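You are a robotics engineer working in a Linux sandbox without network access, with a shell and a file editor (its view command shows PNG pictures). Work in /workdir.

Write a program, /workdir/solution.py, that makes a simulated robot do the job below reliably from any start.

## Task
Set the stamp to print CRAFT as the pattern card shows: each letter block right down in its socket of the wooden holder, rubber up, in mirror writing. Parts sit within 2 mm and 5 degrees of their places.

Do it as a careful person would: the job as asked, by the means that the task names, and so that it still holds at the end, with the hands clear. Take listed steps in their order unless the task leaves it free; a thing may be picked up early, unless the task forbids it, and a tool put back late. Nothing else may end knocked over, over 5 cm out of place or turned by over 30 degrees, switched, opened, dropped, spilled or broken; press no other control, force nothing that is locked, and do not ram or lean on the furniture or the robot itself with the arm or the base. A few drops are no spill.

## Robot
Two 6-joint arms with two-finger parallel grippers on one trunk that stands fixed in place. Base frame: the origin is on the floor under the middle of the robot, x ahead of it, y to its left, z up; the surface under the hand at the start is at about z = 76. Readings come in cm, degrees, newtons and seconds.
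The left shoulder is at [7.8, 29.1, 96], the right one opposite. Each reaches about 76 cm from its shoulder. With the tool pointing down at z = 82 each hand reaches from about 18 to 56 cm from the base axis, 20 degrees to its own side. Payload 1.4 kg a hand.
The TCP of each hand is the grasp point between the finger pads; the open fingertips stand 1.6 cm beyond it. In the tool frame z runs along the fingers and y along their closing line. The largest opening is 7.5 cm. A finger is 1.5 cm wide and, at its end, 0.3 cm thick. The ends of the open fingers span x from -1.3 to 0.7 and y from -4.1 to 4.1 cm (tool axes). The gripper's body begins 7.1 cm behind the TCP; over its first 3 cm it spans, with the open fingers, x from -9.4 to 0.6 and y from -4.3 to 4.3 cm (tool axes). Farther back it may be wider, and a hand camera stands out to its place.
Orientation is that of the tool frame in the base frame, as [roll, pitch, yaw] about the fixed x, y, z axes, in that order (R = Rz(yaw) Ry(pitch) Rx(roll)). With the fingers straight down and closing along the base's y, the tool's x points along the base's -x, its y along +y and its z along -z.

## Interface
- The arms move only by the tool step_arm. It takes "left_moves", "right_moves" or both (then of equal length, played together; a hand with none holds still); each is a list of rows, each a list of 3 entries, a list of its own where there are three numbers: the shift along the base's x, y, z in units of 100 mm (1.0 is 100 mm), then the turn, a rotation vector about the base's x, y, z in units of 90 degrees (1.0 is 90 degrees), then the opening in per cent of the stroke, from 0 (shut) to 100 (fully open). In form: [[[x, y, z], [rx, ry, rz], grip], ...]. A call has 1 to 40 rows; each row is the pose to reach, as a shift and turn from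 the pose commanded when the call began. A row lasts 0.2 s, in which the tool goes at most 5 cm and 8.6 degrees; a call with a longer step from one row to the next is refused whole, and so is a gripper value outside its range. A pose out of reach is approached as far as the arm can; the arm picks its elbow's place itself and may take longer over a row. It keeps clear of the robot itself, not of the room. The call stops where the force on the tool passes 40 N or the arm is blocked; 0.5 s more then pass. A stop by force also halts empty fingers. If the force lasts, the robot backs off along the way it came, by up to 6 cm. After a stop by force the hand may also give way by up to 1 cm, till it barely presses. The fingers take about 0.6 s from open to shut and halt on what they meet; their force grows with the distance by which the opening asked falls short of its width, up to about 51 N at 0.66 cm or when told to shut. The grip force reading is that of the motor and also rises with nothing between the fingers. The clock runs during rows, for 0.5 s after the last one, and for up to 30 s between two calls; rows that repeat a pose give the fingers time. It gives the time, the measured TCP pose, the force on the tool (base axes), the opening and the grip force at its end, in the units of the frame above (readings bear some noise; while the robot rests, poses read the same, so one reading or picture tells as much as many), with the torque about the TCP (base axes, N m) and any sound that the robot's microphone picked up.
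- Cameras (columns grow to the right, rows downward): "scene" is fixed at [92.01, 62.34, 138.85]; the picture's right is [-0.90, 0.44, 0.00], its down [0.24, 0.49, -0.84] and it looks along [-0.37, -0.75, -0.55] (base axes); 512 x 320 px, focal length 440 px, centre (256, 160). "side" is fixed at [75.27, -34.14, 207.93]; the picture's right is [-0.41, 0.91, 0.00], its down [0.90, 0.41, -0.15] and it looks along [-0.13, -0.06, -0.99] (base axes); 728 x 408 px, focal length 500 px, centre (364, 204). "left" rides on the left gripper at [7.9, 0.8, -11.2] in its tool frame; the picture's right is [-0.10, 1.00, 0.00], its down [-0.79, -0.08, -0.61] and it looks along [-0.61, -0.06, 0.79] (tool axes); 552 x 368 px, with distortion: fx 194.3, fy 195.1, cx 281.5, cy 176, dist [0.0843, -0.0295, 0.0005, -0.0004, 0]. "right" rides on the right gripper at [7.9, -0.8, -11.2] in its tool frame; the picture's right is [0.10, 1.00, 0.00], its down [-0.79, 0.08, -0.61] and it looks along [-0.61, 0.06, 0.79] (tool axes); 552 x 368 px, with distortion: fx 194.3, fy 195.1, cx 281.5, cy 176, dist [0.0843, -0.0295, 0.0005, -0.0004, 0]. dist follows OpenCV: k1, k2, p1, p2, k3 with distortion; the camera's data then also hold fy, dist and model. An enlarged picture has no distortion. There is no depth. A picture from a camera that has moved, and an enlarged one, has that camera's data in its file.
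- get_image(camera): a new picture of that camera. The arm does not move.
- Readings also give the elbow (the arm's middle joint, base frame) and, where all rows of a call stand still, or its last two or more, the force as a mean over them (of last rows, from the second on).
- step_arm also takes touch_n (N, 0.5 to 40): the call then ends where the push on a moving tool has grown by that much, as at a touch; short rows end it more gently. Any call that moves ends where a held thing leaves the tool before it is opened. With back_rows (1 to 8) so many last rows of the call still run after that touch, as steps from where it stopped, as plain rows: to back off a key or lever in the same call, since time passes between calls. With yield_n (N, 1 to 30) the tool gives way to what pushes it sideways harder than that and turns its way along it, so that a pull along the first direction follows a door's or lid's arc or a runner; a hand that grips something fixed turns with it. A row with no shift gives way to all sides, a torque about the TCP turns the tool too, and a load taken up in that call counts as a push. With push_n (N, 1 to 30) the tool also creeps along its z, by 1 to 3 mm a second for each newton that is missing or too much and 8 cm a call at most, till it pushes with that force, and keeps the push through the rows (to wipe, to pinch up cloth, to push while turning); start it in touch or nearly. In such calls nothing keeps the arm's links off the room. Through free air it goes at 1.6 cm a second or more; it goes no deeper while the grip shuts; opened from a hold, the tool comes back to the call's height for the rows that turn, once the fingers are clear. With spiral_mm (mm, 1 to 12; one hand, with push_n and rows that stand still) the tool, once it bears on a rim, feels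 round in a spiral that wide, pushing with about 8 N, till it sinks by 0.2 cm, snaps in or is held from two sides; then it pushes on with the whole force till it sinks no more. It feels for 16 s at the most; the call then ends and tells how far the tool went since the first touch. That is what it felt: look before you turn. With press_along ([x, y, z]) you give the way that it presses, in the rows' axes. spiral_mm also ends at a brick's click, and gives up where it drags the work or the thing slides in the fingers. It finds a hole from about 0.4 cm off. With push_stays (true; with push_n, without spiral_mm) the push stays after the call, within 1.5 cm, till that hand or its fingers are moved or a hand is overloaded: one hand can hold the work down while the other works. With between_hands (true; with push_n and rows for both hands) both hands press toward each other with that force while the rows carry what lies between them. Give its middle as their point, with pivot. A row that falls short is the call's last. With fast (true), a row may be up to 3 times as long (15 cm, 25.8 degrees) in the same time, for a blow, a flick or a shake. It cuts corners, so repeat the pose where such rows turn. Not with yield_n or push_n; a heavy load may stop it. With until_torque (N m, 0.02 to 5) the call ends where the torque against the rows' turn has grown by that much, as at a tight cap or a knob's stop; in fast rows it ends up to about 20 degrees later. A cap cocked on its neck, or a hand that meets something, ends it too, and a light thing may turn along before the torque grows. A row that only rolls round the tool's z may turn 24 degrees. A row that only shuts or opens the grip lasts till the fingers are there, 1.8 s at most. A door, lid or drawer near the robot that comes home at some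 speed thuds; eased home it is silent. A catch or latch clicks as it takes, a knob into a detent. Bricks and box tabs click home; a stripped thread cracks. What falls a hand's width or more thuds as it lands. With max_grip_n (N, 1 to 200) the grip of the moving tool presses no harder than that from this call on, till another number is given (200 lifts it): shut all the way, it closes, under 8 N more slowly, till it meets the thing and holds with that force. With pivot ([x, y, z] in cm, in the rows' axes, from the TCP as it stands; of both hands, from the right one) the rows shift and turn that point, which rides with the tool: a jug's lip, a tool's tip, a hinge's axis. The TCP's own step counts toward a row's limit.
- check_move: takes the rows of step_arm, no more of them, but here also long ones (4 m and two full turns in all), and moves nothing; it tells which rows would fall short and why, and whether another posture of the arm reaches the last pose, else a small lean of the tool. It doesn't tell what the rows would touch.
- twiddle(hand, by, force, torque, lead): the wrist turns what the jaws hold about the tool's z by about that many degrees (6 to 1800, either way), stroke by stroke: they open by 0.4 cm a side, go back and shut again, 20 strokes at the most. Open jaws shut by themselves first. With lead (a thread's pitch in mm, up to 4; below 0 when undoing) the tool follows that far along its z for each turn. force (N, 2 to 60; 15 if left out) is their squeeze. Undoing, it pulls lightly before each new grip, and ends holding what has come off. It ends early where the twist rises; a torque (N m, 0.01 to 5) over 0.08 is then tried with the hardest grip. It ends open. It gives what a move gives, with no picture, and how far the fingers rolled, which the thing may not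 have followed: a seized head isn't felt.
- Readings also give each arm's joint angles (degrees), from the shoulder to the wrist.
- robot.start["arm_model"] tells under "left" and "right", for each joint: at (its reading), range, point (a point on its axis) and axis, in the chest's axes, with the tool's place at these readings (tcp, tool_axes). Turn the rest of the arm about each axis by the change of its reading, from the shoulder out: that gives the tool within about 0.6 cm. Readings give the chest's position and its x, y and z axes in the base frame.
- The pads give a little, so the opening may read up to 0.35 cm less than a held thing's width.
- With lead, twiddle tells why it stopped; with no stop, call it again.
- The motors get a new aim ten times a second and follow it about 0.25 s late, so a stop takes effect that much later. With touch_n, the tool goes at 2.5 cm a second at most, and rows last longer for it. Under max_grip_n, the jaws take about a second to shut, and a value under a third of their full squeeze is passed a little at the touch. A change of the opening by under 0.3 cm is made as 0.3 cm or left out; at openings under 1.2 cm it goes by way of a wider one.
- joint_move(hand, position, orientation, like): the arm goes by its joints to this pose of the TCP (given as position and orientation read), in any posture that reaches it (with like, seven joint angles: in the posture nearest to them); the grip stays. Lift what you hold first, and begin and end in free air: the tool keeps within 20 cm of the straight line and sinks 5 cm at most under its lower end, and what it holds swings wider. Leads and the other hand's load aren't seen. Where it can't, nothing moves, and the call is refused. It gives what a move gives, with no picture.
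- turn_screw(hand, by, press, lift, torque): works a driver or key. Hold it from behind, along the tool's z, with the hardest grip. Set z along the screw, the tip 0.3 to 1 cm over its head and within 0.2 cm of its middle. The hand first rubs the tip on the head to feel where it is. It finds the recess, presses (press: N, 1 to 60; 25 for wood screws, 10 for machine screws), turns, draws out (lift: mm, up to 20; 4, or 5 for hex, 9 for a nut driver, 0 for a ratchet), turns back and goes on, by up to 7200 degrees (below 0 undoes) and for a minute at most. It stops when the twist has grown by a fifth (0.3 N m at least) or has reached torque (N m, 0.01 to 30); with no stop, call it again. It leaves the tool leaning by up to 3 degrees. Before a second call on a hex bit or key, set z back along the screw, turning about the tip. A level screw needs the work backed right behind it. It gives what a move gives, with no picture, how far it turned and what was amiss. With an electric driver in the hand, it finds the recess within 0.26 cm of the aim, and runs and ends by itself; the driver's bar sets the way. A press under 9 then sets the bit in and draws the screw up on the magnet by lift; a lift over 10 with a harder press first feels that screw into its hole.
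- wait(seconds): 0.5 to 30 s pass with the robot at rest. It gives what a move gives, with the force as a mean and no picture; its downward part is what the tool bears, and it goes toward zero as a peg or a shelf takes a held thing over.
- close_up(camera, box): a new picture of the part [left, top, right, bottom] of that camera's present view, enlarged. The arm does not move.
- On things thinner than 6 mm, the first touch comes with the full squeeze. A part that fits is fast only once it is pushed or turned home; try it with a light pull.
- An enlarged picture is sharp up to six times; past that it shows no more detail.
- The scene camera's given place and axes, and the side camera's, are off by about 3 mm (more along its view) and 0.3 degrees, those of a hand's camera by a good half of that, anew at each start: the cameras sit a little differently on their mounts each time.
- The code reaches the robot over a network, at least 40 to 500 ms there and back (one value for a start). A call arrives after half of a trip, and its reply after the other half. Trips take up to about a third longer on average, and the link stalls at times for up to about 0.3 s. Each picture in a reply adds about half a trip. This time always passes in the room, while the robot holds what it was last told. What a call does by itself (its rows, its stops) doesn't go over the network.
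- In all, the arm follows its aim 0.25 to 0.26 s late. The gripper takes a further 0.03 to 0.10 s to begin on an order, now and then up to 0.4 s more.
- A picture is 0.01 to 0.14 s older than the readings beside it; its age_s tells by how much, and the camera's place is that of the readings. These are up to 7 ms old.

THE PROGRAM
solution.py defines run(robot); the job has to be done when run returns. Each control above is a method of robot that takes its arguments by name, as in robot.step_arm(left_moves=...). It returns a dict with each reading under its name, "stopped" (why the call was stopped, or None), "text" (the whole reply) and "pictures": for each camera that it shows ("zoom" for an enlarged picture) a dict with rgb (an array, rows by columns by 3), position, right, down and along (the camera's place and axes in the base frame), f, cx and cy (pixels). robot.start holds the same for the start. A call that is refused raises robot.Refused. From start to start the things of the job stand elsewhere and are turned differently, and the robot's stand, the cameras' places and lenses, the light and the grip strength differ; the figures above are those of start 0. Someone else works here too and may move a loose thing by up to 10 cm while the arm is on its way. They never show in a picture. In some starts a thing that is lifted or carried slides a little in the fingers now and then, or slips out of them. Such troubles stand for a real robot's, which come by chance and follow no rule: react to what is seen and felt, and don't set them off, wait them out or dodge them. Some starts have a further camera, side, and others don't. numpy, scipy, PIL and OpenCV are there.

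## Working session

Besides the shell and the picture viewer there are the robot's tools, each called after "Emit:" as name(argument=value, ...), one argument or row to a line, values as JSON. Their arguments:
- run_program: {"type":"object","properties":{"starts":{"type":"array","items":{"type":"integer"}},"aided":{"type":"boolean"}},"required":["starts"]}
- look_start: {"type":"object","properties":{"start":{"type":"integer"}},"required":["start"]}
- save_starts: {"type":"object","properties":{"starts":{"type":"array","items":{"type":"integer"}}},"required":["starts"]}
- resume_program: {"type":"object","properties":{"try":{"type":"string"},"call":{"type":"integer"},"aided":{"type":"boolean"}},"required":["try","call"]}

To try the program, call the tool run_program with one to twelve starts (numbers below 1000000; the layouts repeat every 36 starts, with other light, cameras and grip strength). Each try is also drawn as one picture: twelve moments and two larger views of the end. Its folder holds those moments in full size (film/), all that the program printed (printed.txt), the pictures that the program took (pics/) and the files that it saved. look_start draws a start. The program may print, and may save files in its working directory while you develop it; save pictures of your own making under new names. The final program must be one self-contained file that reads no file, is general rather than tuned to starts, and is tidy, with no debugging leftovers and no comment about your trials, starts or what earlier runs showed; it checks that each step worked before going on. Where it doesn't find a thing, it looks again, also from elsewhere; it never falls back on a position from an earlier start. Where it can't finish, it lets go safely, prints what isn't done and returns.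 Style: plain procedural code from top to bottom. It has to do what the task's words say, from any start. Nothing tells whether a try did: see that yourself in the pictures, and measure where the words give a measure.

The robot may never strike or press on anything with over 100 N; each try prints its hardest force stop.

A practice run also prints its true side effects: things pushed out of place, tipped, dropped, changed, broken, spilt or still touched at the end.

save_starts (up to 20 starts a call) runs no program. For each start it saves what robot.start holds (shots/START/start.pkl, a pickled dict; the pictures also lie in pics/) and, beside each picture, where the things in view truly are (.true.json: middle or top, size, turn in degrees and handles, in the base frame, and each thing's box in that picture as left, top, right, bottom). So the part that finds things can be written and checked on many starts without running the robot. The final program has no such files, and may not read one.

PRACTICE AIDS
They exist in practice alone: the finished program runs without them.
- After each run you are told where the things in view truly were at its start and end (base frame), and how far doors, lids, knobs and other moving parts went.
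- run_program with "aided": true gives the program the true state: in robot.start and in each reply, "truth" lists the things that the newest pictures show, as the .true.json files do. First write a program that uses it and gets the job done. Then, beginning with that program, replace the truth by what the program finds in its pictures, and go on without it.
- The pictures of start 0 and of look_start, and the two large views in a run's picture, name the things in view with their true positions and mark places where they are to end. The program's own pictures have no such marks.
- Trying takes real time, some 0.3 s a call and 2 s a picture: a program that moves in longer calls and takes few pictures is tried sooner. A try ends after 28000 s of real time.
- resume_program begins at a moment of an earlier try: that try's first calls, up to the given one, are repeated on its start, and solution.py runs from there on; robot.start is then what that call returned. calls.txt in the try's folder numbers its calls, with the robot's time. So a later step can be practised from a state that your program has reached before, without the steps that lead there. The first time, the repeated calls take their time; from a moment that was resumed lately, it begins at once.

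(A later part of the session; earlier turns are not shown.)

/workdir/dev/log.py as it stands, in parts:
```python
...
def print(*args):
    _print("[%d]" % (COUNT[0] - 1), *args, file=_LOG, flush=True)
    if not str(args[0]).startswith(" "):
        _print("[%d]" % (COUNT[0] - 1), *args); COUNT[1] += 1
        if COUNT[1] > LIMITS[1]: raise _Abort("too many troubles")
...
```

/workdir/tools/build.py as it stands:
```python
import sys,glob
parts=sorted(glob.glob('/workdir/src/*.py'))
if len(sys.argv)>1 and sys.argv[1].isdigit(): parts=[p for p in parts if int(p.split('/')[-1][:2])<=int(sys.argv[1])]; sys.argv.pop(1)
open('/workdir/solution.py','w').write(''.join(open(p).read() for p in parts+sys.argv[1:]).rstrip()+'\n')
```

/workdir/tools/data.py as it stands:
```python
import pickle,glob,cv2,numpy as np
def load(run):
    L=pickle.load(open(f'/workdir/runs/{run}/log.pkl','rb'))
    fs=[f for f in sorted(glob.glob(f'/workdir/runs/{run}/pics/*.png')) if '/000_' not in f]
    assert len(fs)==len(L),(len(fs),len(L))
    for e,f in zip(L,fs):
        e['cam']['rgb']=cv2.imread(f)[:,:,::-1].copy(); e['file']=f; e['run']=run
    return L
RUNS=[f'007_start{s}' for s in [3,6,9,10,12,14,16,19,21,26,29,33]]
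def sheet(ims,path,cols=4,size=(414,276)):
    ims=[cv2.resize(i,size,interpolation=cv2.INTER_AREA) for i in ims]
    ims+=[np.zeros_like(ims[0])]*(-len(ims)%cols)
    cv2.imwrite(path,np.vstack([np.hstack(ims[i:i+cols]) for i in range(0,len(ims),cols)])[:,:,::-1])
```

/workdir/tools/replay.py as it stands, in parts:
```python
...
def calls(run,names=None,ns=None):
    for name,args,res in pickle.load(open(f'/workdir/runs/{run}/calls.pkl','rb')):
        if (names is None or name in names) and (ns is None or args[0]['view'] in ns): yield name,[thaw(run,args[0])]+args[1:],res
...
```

```bash
cd /workdir && sed -n 900,1200p solution.py
```

```text
    """The hand as convex solids in the tool frame."""
    solids = [lattice((-9.4, 0.7), (-4.8, 4.8), (-5.9, -15))]
    for side in (-1, 1):
        cuts = [lattice((back, front), side * (opening / 2 + np.array([0, thick])), [z])
                for z, back, front, thick in FINGER]
        solids += [np.vstack(pair) for pair in zip(cuts, cuts[1:])]
    return solids


def hide(view, solids, margin):
    """The view with what these solids cover, and that many cm round them, marked as hidden."""
    distance = norm(np.mean(solids[-1], 0) - view["camera"][:3, 3])
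    return {**view, "hidden": view["hidden"] | cover(view, solids, int(margin * view["f"] / distance))}


def look(arm, points=None):
    """A view from the hand's camera: all that it sees, or the part that shows these points."""
    lens, hand = arm["lens"], arm["hand"]
    middle = half = np.array(lens["rgb"].shape[1::-1]) / 2
    if points is not None:
        local = carry(inv(tool(arm) @ arm["mount"]), points)
        flat = local[:, :2] / np.maximum(local[:, 2:], 1)
        spread = np.polyval([lens["dist"][1], lens["dist"][0], 1], np.minimum((flat ** 2).sum(1, keepdims=True), 2))
        pixels = [lens["cx"], lens["cy"]] + lens["f"] * spread * flat
        part = half * np.clip((np.ptp(pixels, axis=0) / half).max() / 2, 1 / 6, 1)
        middle, half = np.clip((pixels.min(0) + pixels.max(0)) / 2, part, 2 * half - part), part
    box = [int(round(edge)) for edge in np.concatenate([middle - half, middle + half])]
    picture = arm["robot"].close_up(camera=hand, box=box)["pictures"]["zoom"]
    arm["read"] = inverse(hand, camera_pose(picture) @ inv(arm["mount"]))
    view = make_view(picture, tool(arm) @ arm["mount"], arm["table"])
    solids = hand_solids(arm["opening"]) + ([carry(arm["held"][1], BODY_CORNERS * [1, 1, 1.15])] if arm["held"] else [])
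    return hide(view, [carry(tool(arm), solid) for solid in solids], 0.3)


def around(place, radius):
    return place + radius * np.vstack([np.eye(3), -np.eye(3)])


def view_from(world, arm, place, rotations, distance):
    """Bring the camera to about that distance from a place, with the tool in the handiest of these rotations."""
    further = np.arange(0, 45, 4)
    targets = arm["mount"][:3, 3] + np.outer(distance + further, turn(Y, -18) @ Z)
    tools = frame(rotations[:, None], place - (rotations[:, None] @ targets[..., None])[..., 0])
    costs = tool_costs(world, arm, tools, arm["opening"], None) + further / 8
    costs[clearance(world, tools, arm["opening"]) < 2.5] = np.inf
    if np.isinf(costs.min()):
        return False
    travel(world, arm, inverse(arm["hand"], tools[np.unravel_index(costs.argmin(), costs.shape)]))
    return True


def rolled(arm, place, roll):
    """Rotations of the tool that lean more and more from the arm's base toward a place, rolled by that angle."""
    heading = np.degrees(np.arctan2(*(place - BASES[arm["hand"]])[1::-1]))
    return turn(Z, heading) @ turn(Y, -np.arange(0, 55, 6)) @ turn(Z, roll) @ DOWN


def see_holder(world, arm, anywhere):
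    """Find the holder from where the arm is, near its known place or anywhere. Returns the view of it, or None."""
    rough = world["holder"]
    if anywhere:
        view = look(arm)
        guesses = holder_guesses(view)
        if len(guesses) == 0:
            return None
        rough = search(holder_score(view, world["seated"]), guesses, [0.4, 0.4, 0.3, 0, 0, 3], 10)[0]
    view = look(arm, carry(rough, corners(8.5, 3.2, -2.5, 2)))
    pose = fit_holder(view, np.tile(rough, (8, 1, 1)), world["seated"])
    if pose is None:
        return None
    world["holder"] = pose
    return view


def card_face(world):
    return carry(world["card"], np.vstack([corners(CARD[0], CARD[1], 0, 0), corners(CARD[0], 0, 0, CARD[2])]))


def from_holder(world, place):
    """How far a place lies beside the holder."""
    return norm(np.maximum(abs(carry(inv(world["holder"]), place[None])[0, :2]) - WALLS.max(0)[:2], 0))


def on_holder(world, place):
    return from_holder(world, place) < 1 and place[2] > TABLE + RIM - 0.3


def in_front(world, view, place):
    """The corners of those parts of the stamp that may stand between the camera and a place."""
    solids = []
    for pose, half in obstacles({**world, "blocks": {}, "card": None}, None):
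        spot, eye = carry(inv(pose), np.array([place, view["camera"][:3, 3]]))
        side = (abs(spot) - half).argmax()
        if abs(spot[side]) > half[side] > np.sign(spot[side]) * eye[side]:
            solids.append(carry(pose, corners(half[0], half[1], -half[2], half[2])))
    return solids


def see_block(world, arm, letter, place):
    """The fit of a letter's block from a close look at a place, or None."""
    view = look(arm, around(place, 4.5))
    view["hidden"] |= cover(view, in_front(world, view, place), 2)
    if world["card"] is not None:
        view = hide(view, [card_face(world)], 1.0)
    fit = find_block(view, letter, on_holder(world, place), world["blocks"].get(letter))
    if fit is None or abs(fit["pose"][2, 3] - TABLE - 3) > 3.5 or (letter in SPARE_LETTERS and fit["match"] < READABLE):
        return None
    return {**fit, "pose": levelled(view, letter, fit["pose"])}


def bare(view):
    """Mask of the bare table."""
    return (view["saturation"] < 0.17) & (view["value"] > 0.12) & (view["hidden"] == 0)


def scan(world, arm, letters):
    """Look over all that the arm's camera sees for the card, the bare table and these blocks.

    Returns for each letter the fits that may be its block.
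    """
    view = look(arm)
    if world["card"] is None:
        world["card"] = find_card(view)
    if world["card"] is not None:
        view = hide(view, [card_face(world)], 1.0)
    world["free"] |= sample(bare(view), project(view, CELLS.reshape(GRID + (3,)))) > 0.5
    fits = {letter: [] for letter in letters}
    for letter in letters:
        for middle, raised in itertools.product(patches(view, letter)[:6], (True, False)):
            place = on_level(view, middle, TABLE + 1.8 + raised * RIM)
            fit = raised == on_holder(world, place) and see_block(world, arm, letter, place)
            fits[letter] += [fit] if fit else []
            if fit and fit["match"] > READABLE:
                break
    return fits


def lookouts(arm):
    """Joint angles from which an arm sees its half of the table, the most telling first."""
    side = np.sign(BASES[arm["hand"]][1])
    places = [(33, 13, 110, -10, 20), (30, 12, 100, -10, 0), (30, 26, 105, 5, 10), (38, 2, 104, -35, 15)]
    return [inverse(arm["hand"], pointing([x, side * y, z], side * heading, lean)) for x, y, z, heading, lean in places]


def calibrate(world, arm):
    """Find the offsets of an arm's joint readings from three views of the holder."""
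    hand, known = arm["hand"], world["holder"]
    for goal in lookouts(arm):
        travel(world, arm, goal)
        if not see_holder(world, arm, True):
            continue
        sights = [(arm["read"], inv(tool(arm)) @ world["holder"])]
        for roll in (40, -40, 0):
            place = world["holder"][:3, 3]
            if view_from(world, arm, place, rolled(arm, place, roll), 25) and see_holder(world, arm, True):
                sights.append((arm["read"], inv(tool(arm)) @ world["holder"]))
        readings, seen = (np.array(column) for column in zip(*sights))
        spread = np.outer(norm(seen[:, :3, 3], axis=1) + 15, [1, 1, 1.7, 0, 0, 0]) / 200 + [0, 0, 0, 1.2, 1.2, 0.5]

        def holder_at(values):
            return frame(turn(Z, values[8]), [values[6], values[7], TABLE + RIM])

        def errors(values):
            misfit = difference(forward(hand, readings + values[:6]) @ seen, holder_at(values)) / spread
            tie = [] if known is None else np.tanh(difference(holder_at(values), known) / 0.6)
            return np.concatenate([misfit.ravel(), values[:6] / ENCODER_ERROR, tie])

        first = difference(world["holder"], np.eye(4))
        result = least_squares(errors, np.concatenate([arm["offsets"], first[[0, 1, 5]]]))
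        if len(sights) >= 3 and abs(result.fun).max() < 5:
            arm["offsets"], world["holder"] = result.x[:6], holder_at(result.x)
            return
    raise Trouble("the holder can't be made out")


def in_vain(world, place):
    """How often a close look at about this place has found no block."""
    return sum(norm(place[:2] - other[:2]) < 3 for other in world["vain"])


def survey(world, wanted):
    """Look for blocks from one lookout after the other, till each of them is recognised."""
    def promise(fit):
        return fit["match"] + fit["share"] - in_vain(world, fit["pose"][:3, 3])

    fits = {letter: [] for letter in wanted}
    world["blocks"] = {letter: pose for letter, pose in world["blocks"].items() if letter not in wanted}
    for number, arm in itertools.product(range(4), world["arms"]):
        unsure = [letter for letter in wanted if not any(fit["match"] > READABLE for fit in fits[letter])]
        if (unsure or world["card"] is None) and (number < 2 or not all(fits.values())):
            travel(world, arm, lookouts(arm)[number])
            for letter, more in scan(world, arm, unsure).items():
                fits[letter] += more
                if fits[letter]:
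                    world["blocks"][letter] = max(fits[letter], key=promise)["pose"]


# ---------------------------------------------------------------- taking and putting down

def fit_held(view, letter, held, mount):
    """The fit of a block between the jaws, or None: its pose in the tool frame, and how much of its foot is hidden."""
    view = {**view, "camera": mount}
    guesses = frame(turn(Y, np.arange(-30, 31, 10))[:, None] @ held[:3, :3],
                    held[:3, 3] + lattice((-0.5, 0, 0.5), [0], (-0.5, 0, 0.5)))
    fit = fit_block(view, letter, guesses.reshape(-1, 4, 4), held)
    pose = squared(fit["pose"], Y)
    pose, share = fit_outline(view, pose, block_parts(view, letter, pose), [1, 1, 1, 0.4, 10, 0.4], 4)
    front = lattice(np.linspace(-0.6, 0.6, 5), [-BODY[1]], np.arange(0.05 - BODY[2], 0, 0.05))
    sunk = BODY[2] * np.mean(sample(coloured(view, letter), project(view, carry(pose, front))) < 0.5)
    credible = share > 0.2 and fit["score"] > 2 and norm(pose[:3, 3] - FINGERTIP) < 2
    return {**fit, "pose": pose, "sunk": sunk} if credible else None


def see_held(arm, covers=()):
    """Check that the block is still between the jaws, and see how it sits there. Returns its fit, or None."""
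    letter, held = arm["held"]
    if arm["opening"] < EMPTY:
        raise Trouble("block %s is not in the fingers" % letter)
    view = look(arm, around((tool(arm) @ held)[:3, 3], 3.5))
    fit = fit_held({**view, "hidden": cover(view, covers, 3)}, letter, held, arm["mount"])
    if fit and (not covers or (abs(difference(fit["pose"], held)) > [0.2, 0.2, 0.2, 3, 3, 3]).any()):
        arm["held"] = letter, fit["pose"]
    return fit


def refresh(world, arm, letter):
    """Look closely at a block and at what stands next to it. Returns its fit, or None if it isn't in sight."""
    place = world["blocks"][letter][:3, 3]
    if from_holder(world, place) < 8:
        see_holder(world, arm, False)
    for other, pose in world["blocks"].items():
        fit = other != letter and norm(pose[:3, 3] - place) < 9 and see_block(world, arm, other, pose[:3, 3])
        if fit and fit["match"] > READABLE:
            world["blocks"][other] = fit["pose"]
    fit = see_block(world, arm, letter, place)
    if not fit:
        fit = next((fit for fit in scan(world, arm, [letter])[letter]
                    if fit["match"] > READABLE or norm(fit["pose"][:3, 3] - place) < 4), None)
    if fit:
        world["blocks"][letter] = fit["pose"]
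    return fit


def hover_over(world, plan, letter):
    """Bring open jaws over a block until a close look bears out the grasp. Returns the arm and the grasp."""
    hovering = None
    for _ in range(6):
        arm, grasp, opening = choose_grasp(world, plan, letter, hovering)
        if arm is hovering and (abs(difference(above(grasp), tool(arm))) < [1.2, 1.2, 1.2, 9, 9, 9]).all():
            if abs(opening - arm["grip"]) > 0.3:
                set_grip(arm, opening)
            return arm, grasp
        travel(world, arm, inverse(arm["hand"], above(grasp)))
        set_grip(arm, opening)
        hovering, place = arm, world["blocks"][letter][:3, 3]
        if not refresh(world, arm, letter):
            if in_vain(world, place):
                arm["shunned"].append(inverse(arm["hand"], grasp))
            world["vain"].append(place)
            raise Trouble("block %s is not where it was" % letter)
    hovering["shunned"].append(joints(hovering))
    raise Trouble("block %s can't be made out" % letter)


def pick(world, plan, letter):
    """Take a block and lift it. Returns the arm that holds it."""
    arm, grasp = hover_over(world, plan, letter)
    for height, onward in ((2.8, 2.8), (0.3, 0)):
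        reach(arm, above(grasp, height), 0.3)
        relax(arm)
        block = world["blocks"][letter]
        fit = see_block(world, arm, letter, block[:3, 3])
        shift = fit["pose"][:3, 3] - block[:3, 3] if fit else np.zeros(3)
        if norm(shift) > 2:
            raise Trouble("block %s is not between the fingers" % letter)
        grasp, world["blocks"][letter] = shifted(grasp, shift), shifted(block, shift)
        if off(arm, above(grasp, onward)) > 0.2 + onward / 10:
            reach(arm, above(grasp, onward), 0.2)
            relax(arm)
    if off(arm, grasp) > 1.2:
        arm.update(adrift=True, shunned=arm["shunned"] + [joints(arm)])
        raise Trouble("the fingers don't get round block %s" % letter)
    held = squared(inv(tool(arm)) @ world["blocks"][letter], Y)
    arm["held"] = letter, shifted(held, -held[1, 3] * Y)
    set_grip(arm, EMPTY, 5)
    set_grip(arm, 0)
    reach(arm, above(tool(arm)))
    return arm


def release(arm, opening):
    """Take the strain off the arm, open the jaws and draw them up."""
    relax(arm)
    pose = tool(arm)
    set_grip(arm, opening, 4)
    arm["held"] = None
    reach(arm, above(pose))


def is_bare(world, arm, place):
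    """Look whether the table is still bare round a place, and keep it in mind if it isn't."""
```

```bash
cd /workdir && sed -n 1200,1462p solution.py
```

```text
    """Look whether the table is still bare round a place, and keep it in mind if it isn't."""
    view = look(arm, around(place, 4.5))
    near = norm(CELLS[:, :2] - place[:2], axis=1) < 2.6
    taken = sample(~bare(view) & (view["hidden"] == 0), project(view, CELLS[near])).mean()
    if taken > 0.15:
        world["free"] &= ~near.reshape(GRID)
    return taken <= 0.15


def put_down(world, plan, arm):
    """Put the held block down on the table, so that it can be taken in a better way."""
    letter = arm["held"][0]
    for _ in range(6):
        cost, pose, rest = choose_rest(world, plan, arm)
        if np.isinf(cost):
            raise Trouble("there is no room to put block %s down" % letter)
        if (abs(difference(above(pose), tool(arm))) < [1.5, 1.5, 1.5, 12, 12, 12]).all():
            break
        travel(world, arm, inverse(arm["hand"], above(pose)))
        see_held(arm)
    if not is_bare(world, arm, rest[:3, 3]):
        raise Trouble("something lies where block %s was to be put down" % letter)
    reach(arm, above(pose, 0.8), 0.3)
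    for depth in (0.3, 0.7, 1.1, 1.5):
        drive(arm, inverse(arm["hand"], shifted(pose, -depth * Z)), 0.15)
        if tool(arm)[2, 3] > pose[2, 3] - depth + 0.45:
            break
    world["blocks"][letter] = rest
    release(arm, arm["opening"] + FINGER_ROOM)
    refresh(world, arm, letter)


# ---------------------------------------------------------------- setting a block into its socket

def see_fit(world, arm, anywhere=False):
    """Look at the holder and the held block. Returns the block's shift from its seat, and how deep it is in."""
    if not see_holder(world, arm, anywhere) and (anywhere or not see_holder(world, arm, True)):
        raise Trouble("the holder can't be seen")
    fit = see_held(arm, [carry(world["holder"], FRONT_WALL)])
    letter, held = arm["held"]
    error = difference(inv(world["holder"]) @ tool(arm) @ held, socket(letter))
    if not fit or norm(error[3:]) > (45 if anywhere else 15):
        raise Trouble("block %s has slid in the fingers" % letter)
    return error[:3], fit["sunk"]


def over_socket(world, arm, height):
    """The pose of the tool that holds the block's foot that high over the rim of its socket."""
    letter, held = arm["held"]
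    return world["holder"] @ shifted(socket(letter), (SOCKET_DEPTH + height) * Z) @ inv(held)


def landing(world, arm, angles):
    """Where the block's foot meets the rim, and how it is turned, if only the shoulder moves on from these angles."""
    letter, held = arm["held"]
    path = inv(world["holder"]) @ forward(arm["hand"], angles + np.outer([0, 1], SHOULDER)) @ held
    start, end = difference(path @ frame(place=-BODY[2] * Z), shifted(socket(letter), (SOCKET_DEPTH - BODY[2]) * Z))
    return start + (end - start) * (start[2] + 0.05) / (start[2] - end[2])


def aim_at_socket(world, arm, aside):
    """Turn the wrist until lowering the shoulder alone will take the block into its socket, or that far behind it."""
    wrist = np.eye(6)[3:]

    def miss(step=np.zeros(3)):
        return landing(world, arm, joints(arm) + step @ wrist)[[0, 1, 5]] - aside * Y

    relax(arm)
    for _ in range(6):
        height = see_fit(world, arm)[0][2] - SOCKET_DEPTH
        if norm(miss()[:2]) < 0.07 and abs(miss()[2]) < 1:
            return
        if height < 0.35:
            lower(arm, height - 0.7)
            relax(arm, SHOULDER)
        goal = joints(arm) + np.clip(least_squares(miss, np.zeros(3)).x, -3, 3) @ wrist
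        settle(arm, goal, WRIST_JOINTS)


def lower(arm, depth):
    """Lower the tool by turning the shoulder alone, which leaves the other joints at rest."""
    slope = (forward(arm["hand"], joints(arm) + SHOULDER) - tool(arm))[2, 3]
    drive(arm, joints(arm) - SHOULDER * depth / slope, 0.1, SHOULDER)


def insert(world, arm):
    """Set the held block into its socket, as deep as the fingers fit beside its neighbour, and let go of it."""
    hand, letter = arm["hand"], arm["held"][0]
    for _ in range(3):
        travel(world, arm, inverse(hand, over_socket(world, arm, 5.5)))
        if norm(see_fit(world, arm, True)[0][:2]) < 2.5:
            break
    aside = 0
    for further in (0, 0, -0.1, 0.1):
        reach(arm, over_socket(world, arm, 2.6), 0.3)
        see_fit(world, arm)
        reach(arm, over_socket(world, arm, 0.8))
        aim_at_socket(world, arm, aside + further)
        lower(arm, tool(arm)[2, 3] - over_socket(world, arm, -0.6)[2, 3])
        shift, sunk = see_fit(world, arm)
        if sunk < 0.4:
            drive(arm, inverse(hand, over_socket(world, arm, -SOCKET_DEPTH)), 0.1)
            shift, sunk = see_fit(world, arm)
        if sunk > 0.18:
            break
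        # The block stands on the rim, which tells how far it was misjudged along the camera's slanting view.
        aside = np.clip(0.65 * (SOCKET_DEPTH - shift[2]), -0.25, 0.25)
    else:
        raise Trouble("block %s doesn't go into its socket" % letter)
    release(arm, 2 * BODY[0] + 0.6)
    world["seated"].append(letter)
    del world["blocks"][letter]
    check_seats(world, arm)


# ---------------------------------------------------------------- checking the seats

def fit_seated(view, letter, holder):
    """How high a block stands in its socket; infinite if it isn't in it, the right way round."""
    seat = holder @ socket(letter)
    small = window(view, seat[:3, 3] + Z)
    poses = seat @ frame(place=np.outer(np.arange(0, SOCKET_DEPTH, 0.1), Z))
    pose = max(poses, key=lambda pose: letter_match(small, letter, pose))
    pose = fit_outline(view, pose, [pad_part(view, np.eye(4))], [0.01, 0.01, 1, 0.3, 0.3, 1], 4)[0]
    match, reverse = (letter_match(small, letter, twin) for twin in pose @ TWINS[:2])
    return (inv(seat) @ pose)[2, 3] if match > max(reverse, 0.58) else np.inf


def see_seats(world, arm):
    """Look at the holder aslant from the front. Returns how high each letter's block stands in its socket."""
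    rotations = turn(Z, [90, 70, 110]) @ turn(Y, [[-24], [-14], [-34]]) @ DOWN
    view_from(world, arm, world["holder"][:3, 3] + Z, world["holder"][:3, :3] @ rotations.reshape(-1, 3, 3), 19)
    view = see_holder(world, arm, False) or see_holder(world, arm, True)
    if not view:
        raise Trouble("the holder can't be seen")
    return {letter: fit_seated(view, letter, world["holder"]) for letter in WORD}


def press(world, arm, letter, height):
    """Press a block that stands that high down into its socket, with the tips of the shut fingers."""
    def touching():
        top = world["holder"] @ socket(letter) @ pointing((LETTER_TOP + height) * Z, 90, 5)
        return top @ frame(place=-FINGER[0, 0] * Z)

    travel(world, arm, inverse(arm["hand"], above(touching(), 3)))
    if see_holder(world, arm, False):
        reach(arm, above(touching(), 0.6), 0.2)
        drive(arm, inverse(arm["hand"], shifted(touching(), -(height + 1.5) * Z)), 0.1)
        reach(arm, above(touching()))


def check_seats(world, arm):
    """See which blocks are in their sockets, and press down those that stand high."""
    set_grip(arm, 0)
    heights = see_seats(world, arm)
    for letter, share in itertools.product(WORD, (0.6, 1)):
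        if share * RIGHT_DOWN < heights[letter] < np.inf and not arm["held"]:
            print("Pressing block %s down." % letter)
            press(world, arm, letter, heights[letter])
            heights = see_seats(world, arm)
    world["seated"] = [letter for letter in WORD if heights[letter] <= RIGHT_DOWN]
    world["blocks"] = {letter: pose for letter, pose in world["blocks"].items() if letter not in world["seated"]}


# ---------------------------------------------------------------- the job

def holding(world):
    return next((arm for arm in world["arms"] if arm["held"]), None)


def lift_hands(world):
    """Draw the hands up from whatever they are at, and shut the empty ones."""
    for arm in world["arms"]:
        reach(arm, above(tool(arm), np.clip(TABLE + 11 - tool(arm)[2, 3], 0, HOVER)))
        if arm["opening"] < EMPTY:
            arm["held"] = None
        set_grip(arm, 0)


def let_go(world):
    """Put down what a hand still holds, and take both hands away."""
    lift_hands(world)
    arm = holding(world)
    if arm:
        put_down(world, make_plan(world, arm["held"][0]), arm)
    for arm in world["arms"]:
        park(world, arm)


def prepare(world):
    """Calibrate the arms on the holder, and find the blocks."""
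    lift_hands(world)
    for arm in world["arms"]:
        calibrate(world, arm)
    survey(world, WORD + SPARE_LETTERS)


def advance(world, letter):
    """Bring a block one step nearer: into its socket if the grasp allows it, else to a better rest."""
    if holding(world) and holding(world)["held"][0] != letter:
        let_go(world)
    if letter not in world["blocks"]:
        raise Trouble("block %s can't be found" % letter)
    plan = make_plan(world, letter)
    arm = holding(world) or pick(world, plan, letter)
    fit = see_held(arm)
    cost = socket_costs(world, arm, letter, inv(arm["held"][1])[None])[0]
    if fit and fit["match"] > READABLE and cost < choose_rest(world, plan, arm)[0]:
        insert(world, arm)
    else:
        put_down(world, plan, arm)


def recover(world):
    """After a mishap, find out anew where the holder and the loose blocks are."""
    lift_hands(world)
    for number, arm in itertools.product(range(4), world["arms"]):
        travel(world, arm, lookouts(arm)[number])
        if see_holder(world, arm, True):
            break
    else:
        raise Trouble("the holder can't be found")
    check_seats(world, arm)
    in_hand = [arm["held"][0] for arm in world["arms"] if arm["held"]]
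    survey(world, [letter for letter in WORD + SPARE_LETTERS if letter not in world["seated"] + in_hand])


def attempt(world, step, *details, tries=1):
    """Do a step of the job. Returns whether it worked within so many tries."""
    for _ in range(tries):
        try:
            step(world, *details)
            return True
        except (Trouble, world["robot"].Refused, ValueError, cv2.error) as trouble:
            print("Trouble: %s." % trouble)
    return False


def set_letter(world, letter):
    """Work on a letter until it is seated, or has had its share of tries."""
    for _ in range(9):
        if letter in world["seated"]:
            return
        if not attempt(world, advance, letter):
            attempt(world, recover, tries=2)
    attempt(world, let_go, tries=3)


def run(robot):
    world = {"robot": robot,
             "arms": make_arms(robot),
             "holder": None,
             "card": None,
             "blocks": {},  # poses of the loose blocks
             "seated": [],  # letters that are in their sockets
             "vain": [],  # places where a close look found no block
             "free": np.zeros(GRID, bool)}  # where the table was seen bare
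    if attempt(world, prepare, tries=3):
        for letter in WORD * 2:
            set_letter(world, letter)
    attempt(world, let_go, tries=3)
    missing = [letter for letter in WORD if letter not in world["seated"]]
    print("Not set: %s." % ", ".join(missing) if missing else "The stamp is set to print %s." % WORD)
```

```bash
cd /workdir && ls runs/025_start7218/pics | head -30; ls runs/025_start7218/pics | tail -10; ls tools; python3 - <<'E'
for s in ("7218","7230"):
    L=[l.split() for l in open(f"runs/025_start{s}/calls.txt")]
    print(s, " ".join(("S" if l[3]=="step_arm" else "c" if l[3]=="close_up" else l[3])+ (f"[{l[0]}:{l[1]}]" if int(l[0])%20==0 else "") for l in L))
E
```

```text
000_left.json
000_left.png
000_right.json
000_right.png
000_scene.json
000_scene.png
000_side.json
000_side.png
008_zoom.json
008_zoom.png
009_zoom.json
009_zoom.png
012_zoom.json
012_zoom.png
013_zoom.json
013_zoom.png
016_zoom.json
016_zoom.png
017_zoom.json
017_zoom.png
019_zoom.json
019_zoom.png
020_zoom.json
020_zoom.png
024_zoom.json
024_zoom.png
025_zoom.json
025_zoom.png
028_zoom.json
028_zoom.png
392_zoom.json
392_zoom.png
393_zoom.json
393_zoom.png
395_zoom.json
395_zoom.png
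396_zoom.json
396_zoom.png
402_zoom.json
402_zoom.png
build.py
cal_holder.py
data.py
ed.py
explore_head.py
final.sh
kin.py
kin0.py
lg
replay.py
show.py
t_black.py
t_black2.py
t_block.py
t_body.py
t_cal.py
t_cal2.py
t_cal3.py
t_card0.py
t_cmp.py
t_cmpshow.py
t_col.py
t_col2.py
t_col3.py
t_edges.py
t_fit.py
t_h2.py
t_h3.py
t_held.py
t_hold.py
t_holder.py
t_ins.py
t_kin.py
t_lay.py
t_pad.py
t_plan.py
t_seat.py
t_seq.py
t_side.py
t_sys.py
t_tilt.py
t_wall.py
t_why.py
truth.py
v1.py
v2.py
v3.py
7218 S S S S S S c c S c c S c c S c c S S c[20:30.7] c S c c S c c S c c S S c c c c c c c c[40:56.0] c c c c c S S c S S c S S c c c S S c S[60:89.5] S c S S S S S c S c c c S c c S S c c S[80:117.9] c c S c c S c c S c c S S S S S c S S c[100:148.0] S S c S S c S S S S S S c S c c S S S S[120:179.8] S S S c S S c S S S c S S S c S S S S S[140:214.3] S c S c c c S S c c S S c c S c c S c c[160:241.8] S c c S c c S S S S S c S S c S S c S S[180:275.2] c S S S S S c S c c c S S c c S S c c S[200:305.1] c c S c c S c c S S S S S c S S S c S S[220:339.4] c S S c S S S S S S S S S S S c c S S c[240:369.2] S c c c c c c c c S S S c S S c S S c S[260:397.1] S S S S S S S c S c c S S S S S S c S S[280:439.4] S c S S c S S c S S S S S c S c c c S c[300:464.2] c S S c c S c c S c c S S S S S c S S c[320:494.6] c c S S c S S c S S S S S S S S c S c c[340:518.6] c S c c S S c c S c c S c c S S S S S c[360:543.3] S S S S S
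7230 S S S S S S c c S c c S c c S c c S S c[20:38.1] c S c c S c c S c c S S c c c c c c c c[40:70.6] c c c S S c c c S S c c S S c S S S c S[60:108.7] S S c S S S S S S c S c c c S S c c S S[80:138.7] c c S c c S c c S S S S S c S S c c S S[100:175.3] c S S c S S S S S c S c c S S S S S S c[120:212.5] c S S c S S S c S S S c S S S S S c S c[140:254.3] c c S c c S S c c S c c S c c S S S S S[160:286.0] c S S c c S S c S S c S S S S S S S S S[180:321.4] S S S S c c S S c S c c c c c c c S S c[200:353.9] c S S c c S S c c c S S c S S c S S S S[220:388.7] S c S c c c S c c S S c c S c c S c c S[240:418.6] S S S S c S S c c S S S S c S S S c S S[260:455.6] S S S c S c c c S c c S S c c S c c S c[280:489.6] c S c c S c c S c c S S c c S c c S S S[300:531.6] S S c S S c c c S S c S S c S S S S S S[320:567.3] c S c c c S c c S S c c S c c S c c S S[340:597.7] S S S c S S S S S
```

```bash
cd /workdir && cat runs/025_start7218/pics/392_zoom.json; echo; ls runs/025_start7218/pics/*.png | xargs -n1 basename | tr '\n' ' ' | sed 's/_zoom.png//g'; echo; ls runs/025_start7230/pics/*.png | xargs -n1 basename | tr '\n' ' ' | sed 's/_zoom.png//g'
```

```text
{"position": [32.32, -21.13, 92.78], "right": [0.0245, 0.9996, 0.0121], "down": [0.6324, -0.0249, 0.7743], "along": [0.7743, -0.0113, -0.6327], "f": 386.2, "cx": 454.2, "cy": 303.7, "age_s": 0.043}
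000_left.png 000_right.png 000_scene.png 000_side.png 008 009 012 013 016 017 019 020 024 025 028 029 031 032 035 036 040 041 042 043 044 045 046 048 049 050 051 052 053 057 061 065 066 067 071 074 082 085 086 087 089 090 094 095 098 099 101 102 105 106 108 109 116 120 123 127 135 137 138 148 152 156 161 168 171 172 173 176 177 180 181 184 185 187 188 190 191 193 194 201 205 208 211 218 220 221 222 225 226 230 231 233 234 236 237 240 241 247 252 255 258 271 272 275 278 279 280 281 282 283 284 285 289 292 296 305 307 308 316 321 324 327 333 335 336 337 340 341 344 345 347 348 350 351 357 361 362 363 366 369 378 380 381 382 385 386 389 390 392 393 395 396 402 
000_left.png 000_right.png 000_scene.png 000_side.png 009 010 013 014 017 018 020 021 026 027 030 031 034 035 037 038 043 044 045 047 048 049 050 051 052 053 054 058 059 060 065 066 070 075 080 089 092 093 094 097 098 102 103 106 107 109 110 117 121 122 125 129 136 138 139 148 149 153 157 162 168 171 172 173 175 176 179 180 183 184 186 187 194 197 198 201 205 220 221 225 227 228 229 230 231 232 233 236 237 241 242 245 246 247 251 254 260 263 264 265 267 268 271 272 274 275 277 278 285 288 289 295 299 305 308 309 310 312 313 316 317 319 320 322 323 326 327 329 330 332 333 336 337 340 341 347 350 351 352 355 359 366 368 369 370 372 373 377 378 380 381 383 384 390 
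```

```bash
cd /workdir && python3 - <<'E'
import cv2, numpy as np
def mont(run, nums, out):
    ims=[]
    for n in nums:
        im=cv2.imread(f"runs/{run}/pics/{n:03d}_zoom.png")
        im=cv2.resize(im,(400,267)); cv2.putText(im,str(n),(5,20),0,0.7,(0,255,255),2); ims.append(im)
    while len(ims)%4: ims.append(np.zeros_like(ims[0]))
    cv2.imwrite(out,np.vstack([np.hstack(ims[i:i+4]) for i in range(0,len(ims),4)]))
mont("025_start7218",[252,255,258,271,278,289,292,296],"out/m7218.png")
mont("025_start7230",[198,201,205,220,227,236,237,242],"out/m7230.png")
E
```

```text
(no output)
```

View /workdir/out/m7218.png

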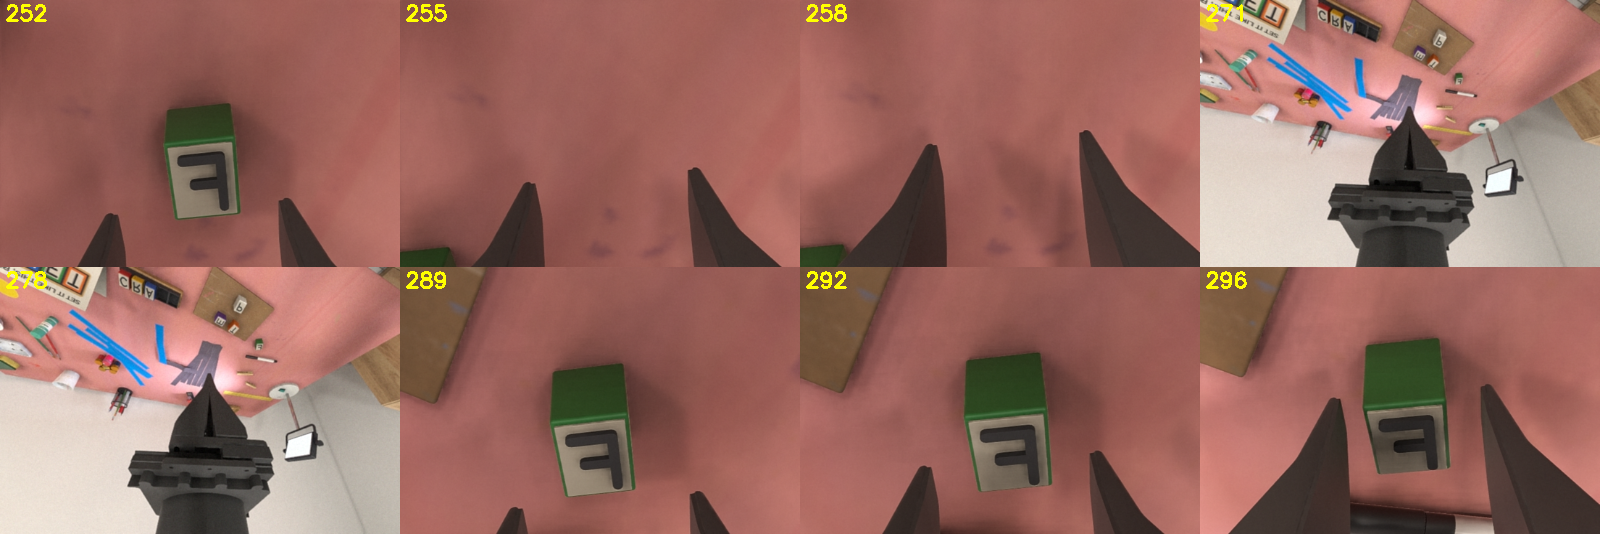

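View /workdir/out/m7230.png

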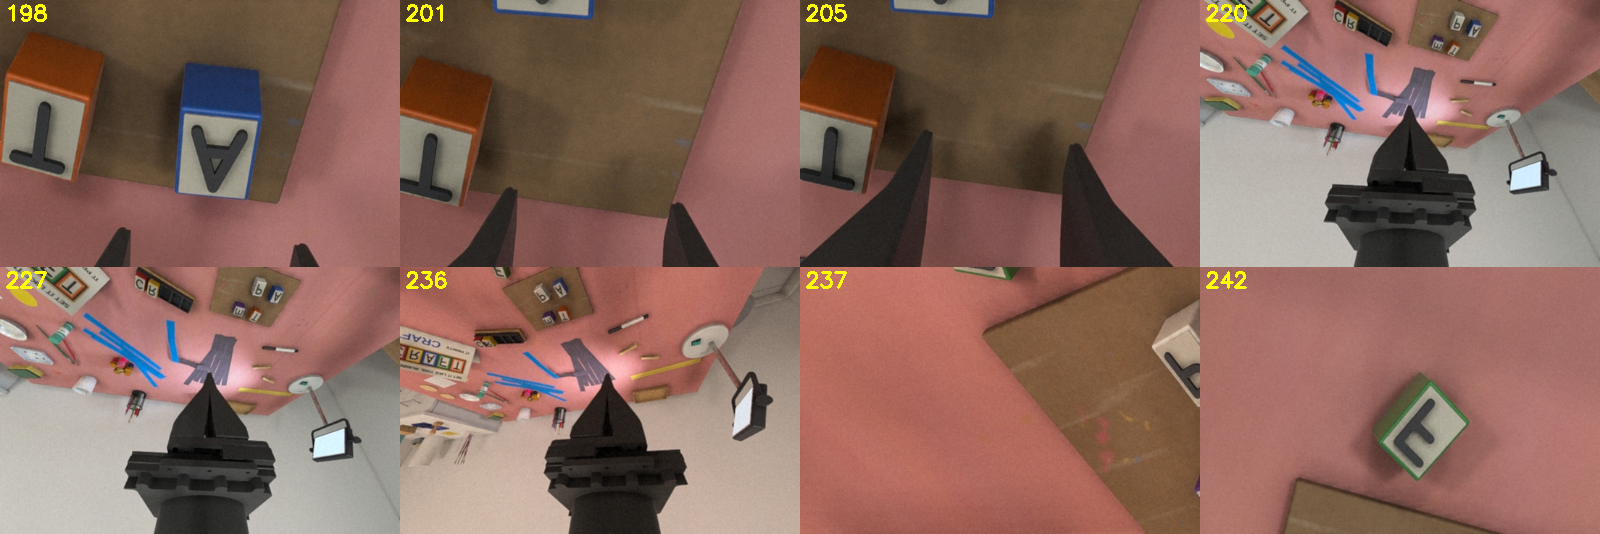

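```bash
cd /workdir && ls src dev && cat tools/final.sh && grep -n "def pick" -A 26 src/*.py | head -40 && cat tools/ed.py | head -30
```

```text
dev:
drop.py
first.py
log.py
short.py
survey.py
sys2.py
sysid.py

src:
00_head.py
10_geometry.py
15_kinematics.py
20_vision.py
25_holder.py
30_motion.py
35_plan.py
40_look.py
50_handle.py
60_main.py
#!/bin/bash
cd /workdir && python3 tools/build.py && sed -i '/# DEBUG$/d' solution.py && python3 - <<'P'
import ast,collections
src=open('solution.py').read(); t=ast.parse(src)
loads=collections.Counter(n.id for n in ast.walk(t) if isinstance(n,ast.Name) and isinstance(n.ctx,ast.Load))
for n in t.body:
    names=[n.name] if isinstance(n,(ast.FunctionDef,ast.ClassDef)) else [x.id for x in ast.walk(n) if isinstance(x,ast.Name) and isinstance(x.ctx,ast.Store)]
    for x in names:
        if not loads[x] and x!='run': print('unused',x)
    if isinstance(n,ast.FunctionDef):
        L={x.id for x in ast.walk(n) if isinstance(x,ast.Name) and isinstance(x.ctx,ast.Load)}
        for x in {x.id for x in ast.walk(n) if isinstance(x,ast.Name) and isinstance(x.ctx,ast.Store)}|{x.arg for x in ast.walk(n) if isinstance(x,ast.arg)}:
            if x not in L and x!='_': print('unused local',n.name,x)
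for i,l in enumerate(src.split('\n')):
    if len(l)>120: print(i+1,len(l),l.strip())
print(src.count('\n'),'lines', '\n\n\n\n' in src)
P
src/50_handle.py:69:def pick(world, plan, letter):
src/50_handle.py-70-    """Take a block and lift it. Returns the arm that holds it."""
src/50_handle.py-71-    arm, grasp = hover_over(world, plan, letter)
src/50_handle.py-72-    for height, onward in ((2.8, 2.8), (0.3, 0)):
src/50_handle.py-73-        reach(arm, above(grasp, height), 0.3)
src/50_handle.py-74-        relax(arm)
src/50_handle.py-75-        block = world["blocks"][letter]
src/50_handle.py-76-        fit = see_block(world, arm, letter, block[:3, 3])
src/50_handle.py-77-        shift = fit["pose"][:3, 3] - block[:3, 3] if fit else np.zeros(3)
src/50_handle.py-78-        if norm(shift) > 2:
src/50_handle.py-79-            raise Trouble("block %s is not between the fingers" % letter)
src/50_handle.py-80-        grasp, world["blocks"][letter] = shifted(grasp, shift), shifted(block, shift)
src/50_handle.py-81-        if off(arm, above(grasp, onward)) > 0.2 + onward / 10:
src/50_handle.py-82-            reach(arm, above(grasp, onward), 0.2)
src/50_handle.py-83-            relax(arm)
src/50_handle.py-84-        print("  at grasp", difference(tool(arm), above(grasp, onward)), "seen shift", shift)  # DEBUG
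src/50_handle.py-85-    if off(arm, grasp) > 1.2:
src/50_handle.py-86-        arm.update(adrift=True, shunned=arm["shunned"] + [joints(arm)])
src/50_handle.py-87-        raise Trouble("the fingers don't get round block %s" % letter)
src/50_handle.py-88-    held = squared(inv(tool(arm)) @ world["blocks"][letter], Y)
src/50_handle.py-89-    arm["held"] = letter, shifted(held, -held[1, 3] * Y)
src/50_handle.py-90-    set_grip(arm, EMPTY, 5)
src/50_handle.py-91-    set_grip(arm, 0)
src/50_handle.py-92-    print("  opening", arm["opening"], difference(tool(arm), grasp))  # DEBUG
src/50_handle.py-93-    reach(arm, above(tool(arm)))
src/50_handle.py-94-    return arm
src/50_handle.py-95-
def sub(path, old, new):
    path='/workdir/'+path
    s=open(path).read(); assert s.count(old)==1,(path,old,s.count(old)); open(path,'w').write(s.replace(old,new))
def between(path, a, b, new):
    path='/workdir/'+path
    s=open(path).read(); i=s.index(a); j=s.index(b,i+1) if b else len(s); open(path,'w').write(s[:i]+new+s[j:])
```

```bash
cd /workdir && cat tools/replay.py | head -70; cat dev/log.py | head -90
```

```text
import sys,glob,pickle,time; sys.path.insert(0,'/workdir/tools')
from data import sheet
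for f in sorted(glob.glob('/workdir/src/*.py')): exec(open(f).read())
np.set_printoptions(precision=2,suppress=True,linewidth=170)
import functools
@functools.lru_cache
def files(run): return sorted(glob.glob(f'/workdir/runs/{run}/pics/*_zoom.png'),key=lambda p:int(p.split('/')[-1].split('_')[0]))
def thaw(run,v):
    rgb=cv2.imread(files(run)[v['view']])[:,:,::-1]
    w=make_view({'rgb':rgb,'f':v['f'],'cx':v['centre'][0]+.5,'cy':v['centre'][1]+.5},v['camera'],v['table']); w['hidden']=cv2.imdecode(v['hidden'],0); w['n']=v['view']; return w
def calls(run,names=None,ns=None):
    for name,args,res in pickle.load(open(f'/workdir/runs/{run}/calls.pkl','rb')):
        if (names is None or name in names) and (ns is None or args[0]['view'] in ns): yield name,[thaw(run,args[0])]+args[1:],res
def draw(view,pose,solids,k=1,colour=(0,255,255),im=None):
    if im is None:
        im=cv2.resize((np.clip(view['rgb'],0,1)*255).astype(np.uint8),None,fx=k,fy=k,interpolation=cv2.INTER_CUBIC)
        im[cv2.Canny(cv2.resize(view['hidden'],None,fx=k,fy=k)*255,1,2)>0]=(0,255,0); cv2.putText(im,str(view.get('n')),(5,30*k),0,k,(255,255,255),2*k)
    if pose is not None:
        for s in solids:
            p=(project(view,carry(pose,s))+.5)*k-.5
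            cv2.polylines(im,[cv2.convexHull(np.int32(p*16))],True,colour,1,cv2.LINE_AA,4)
    return im
BS=[BODY_CORNERS,corners(PAD[0],PAD[1],PAD[2],PAD[2])]
def overlay(name,args,res,k=1):
    v=args[0]
    if name=='fit_holder': return draw(v,res,[WALLS,PLATE],k)
    if name=='find_card': return draw(v,res,[np.vstack([corners(10,4.8,0,0),corners(10,0,0,11.1)])],k)
    if isinstance(res,dict): res=res['pose']
    return draw(v,res if isinstance(res,np.ndarray) and res.shape==(4,4) else None,BS,k)
if __name__=='__main__':
    run=sys.argv[1]; ns=eval(sys.argv[2]) if len(sys.argv)>2 else None; cols=int(sys.argv[3]) if len(sys.argv)>3 else 4
    k=2 if cols<4 else 1
    ims=[overlay(*c,k) for c in calls(run,None,ns)]
    sheet(ims[:cols*6],'/workdir/out/a.png',cols,(1800//cols,1800//cols*372//552)); print(len(ims))


# ---- development logging
import pickle
np.set_printoptions(precision=2, suppress=True, linewidth=170)
CALLS, COUNT, LIMITS = [], [0, 0], [380, 4]
class _Abort(BaseException): pass
_make_view = make_view
def make_view(picture, camera, table):
    view = _make_view(picture, camera, table)
    view["n"], view["table"] = COUNT[0], table
    COUNT[0] += 1
    if COUNT[0] > LIMITS[0]: raise _Abort("too many views")
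    return view
def _slim(x):
    if isinstance(x, dict) and "hue" in x:
        return {"view": x.get("n"), "table": x.get("table"), "camera": x["camera"], "f": x["f"], "centre": x["centre"], "hidden": cv2.imencode(".png", x["hidden"])[1]}
    if isinstance(x, list): return list(x)
    if isinstance(x, np.ndarray) and x.size > 4000: return x[::len(x) // 200]
    return x
def _logged(function):
    def wrapper(*args):
        result = function(*args)
        CALLS.append((function.__name__, [_slim(a) for a in args], result))
        return result
    return wrapper
for _name in ("fit_holder", "find_block", "find_card", "fit_held", "fit_seated"):
    if _name in globals(): globals()[_name] = _logged(globals()[_name])
_print = print
_LOG = open("log.txt", "w")
def print(*args):
    _print("[%d]" % (COUNT[0] - 1), *args, file=_LOG, flush=True)
    if not str(args[0]).startswith(" "):
        _print("[%d]" % (COUNT[0] - 1), *args); COUNT[1] += 1
        if COUNT[1] > LIMITS[1]: raise _Abort("too many troubles")
_run = run
def run(robot):
    try: _run(robot)
    except _Abort as e: _print("ABORT", e)
    finally: pickle.dump(CALLS, open("calls.pkl", "wb"))
```

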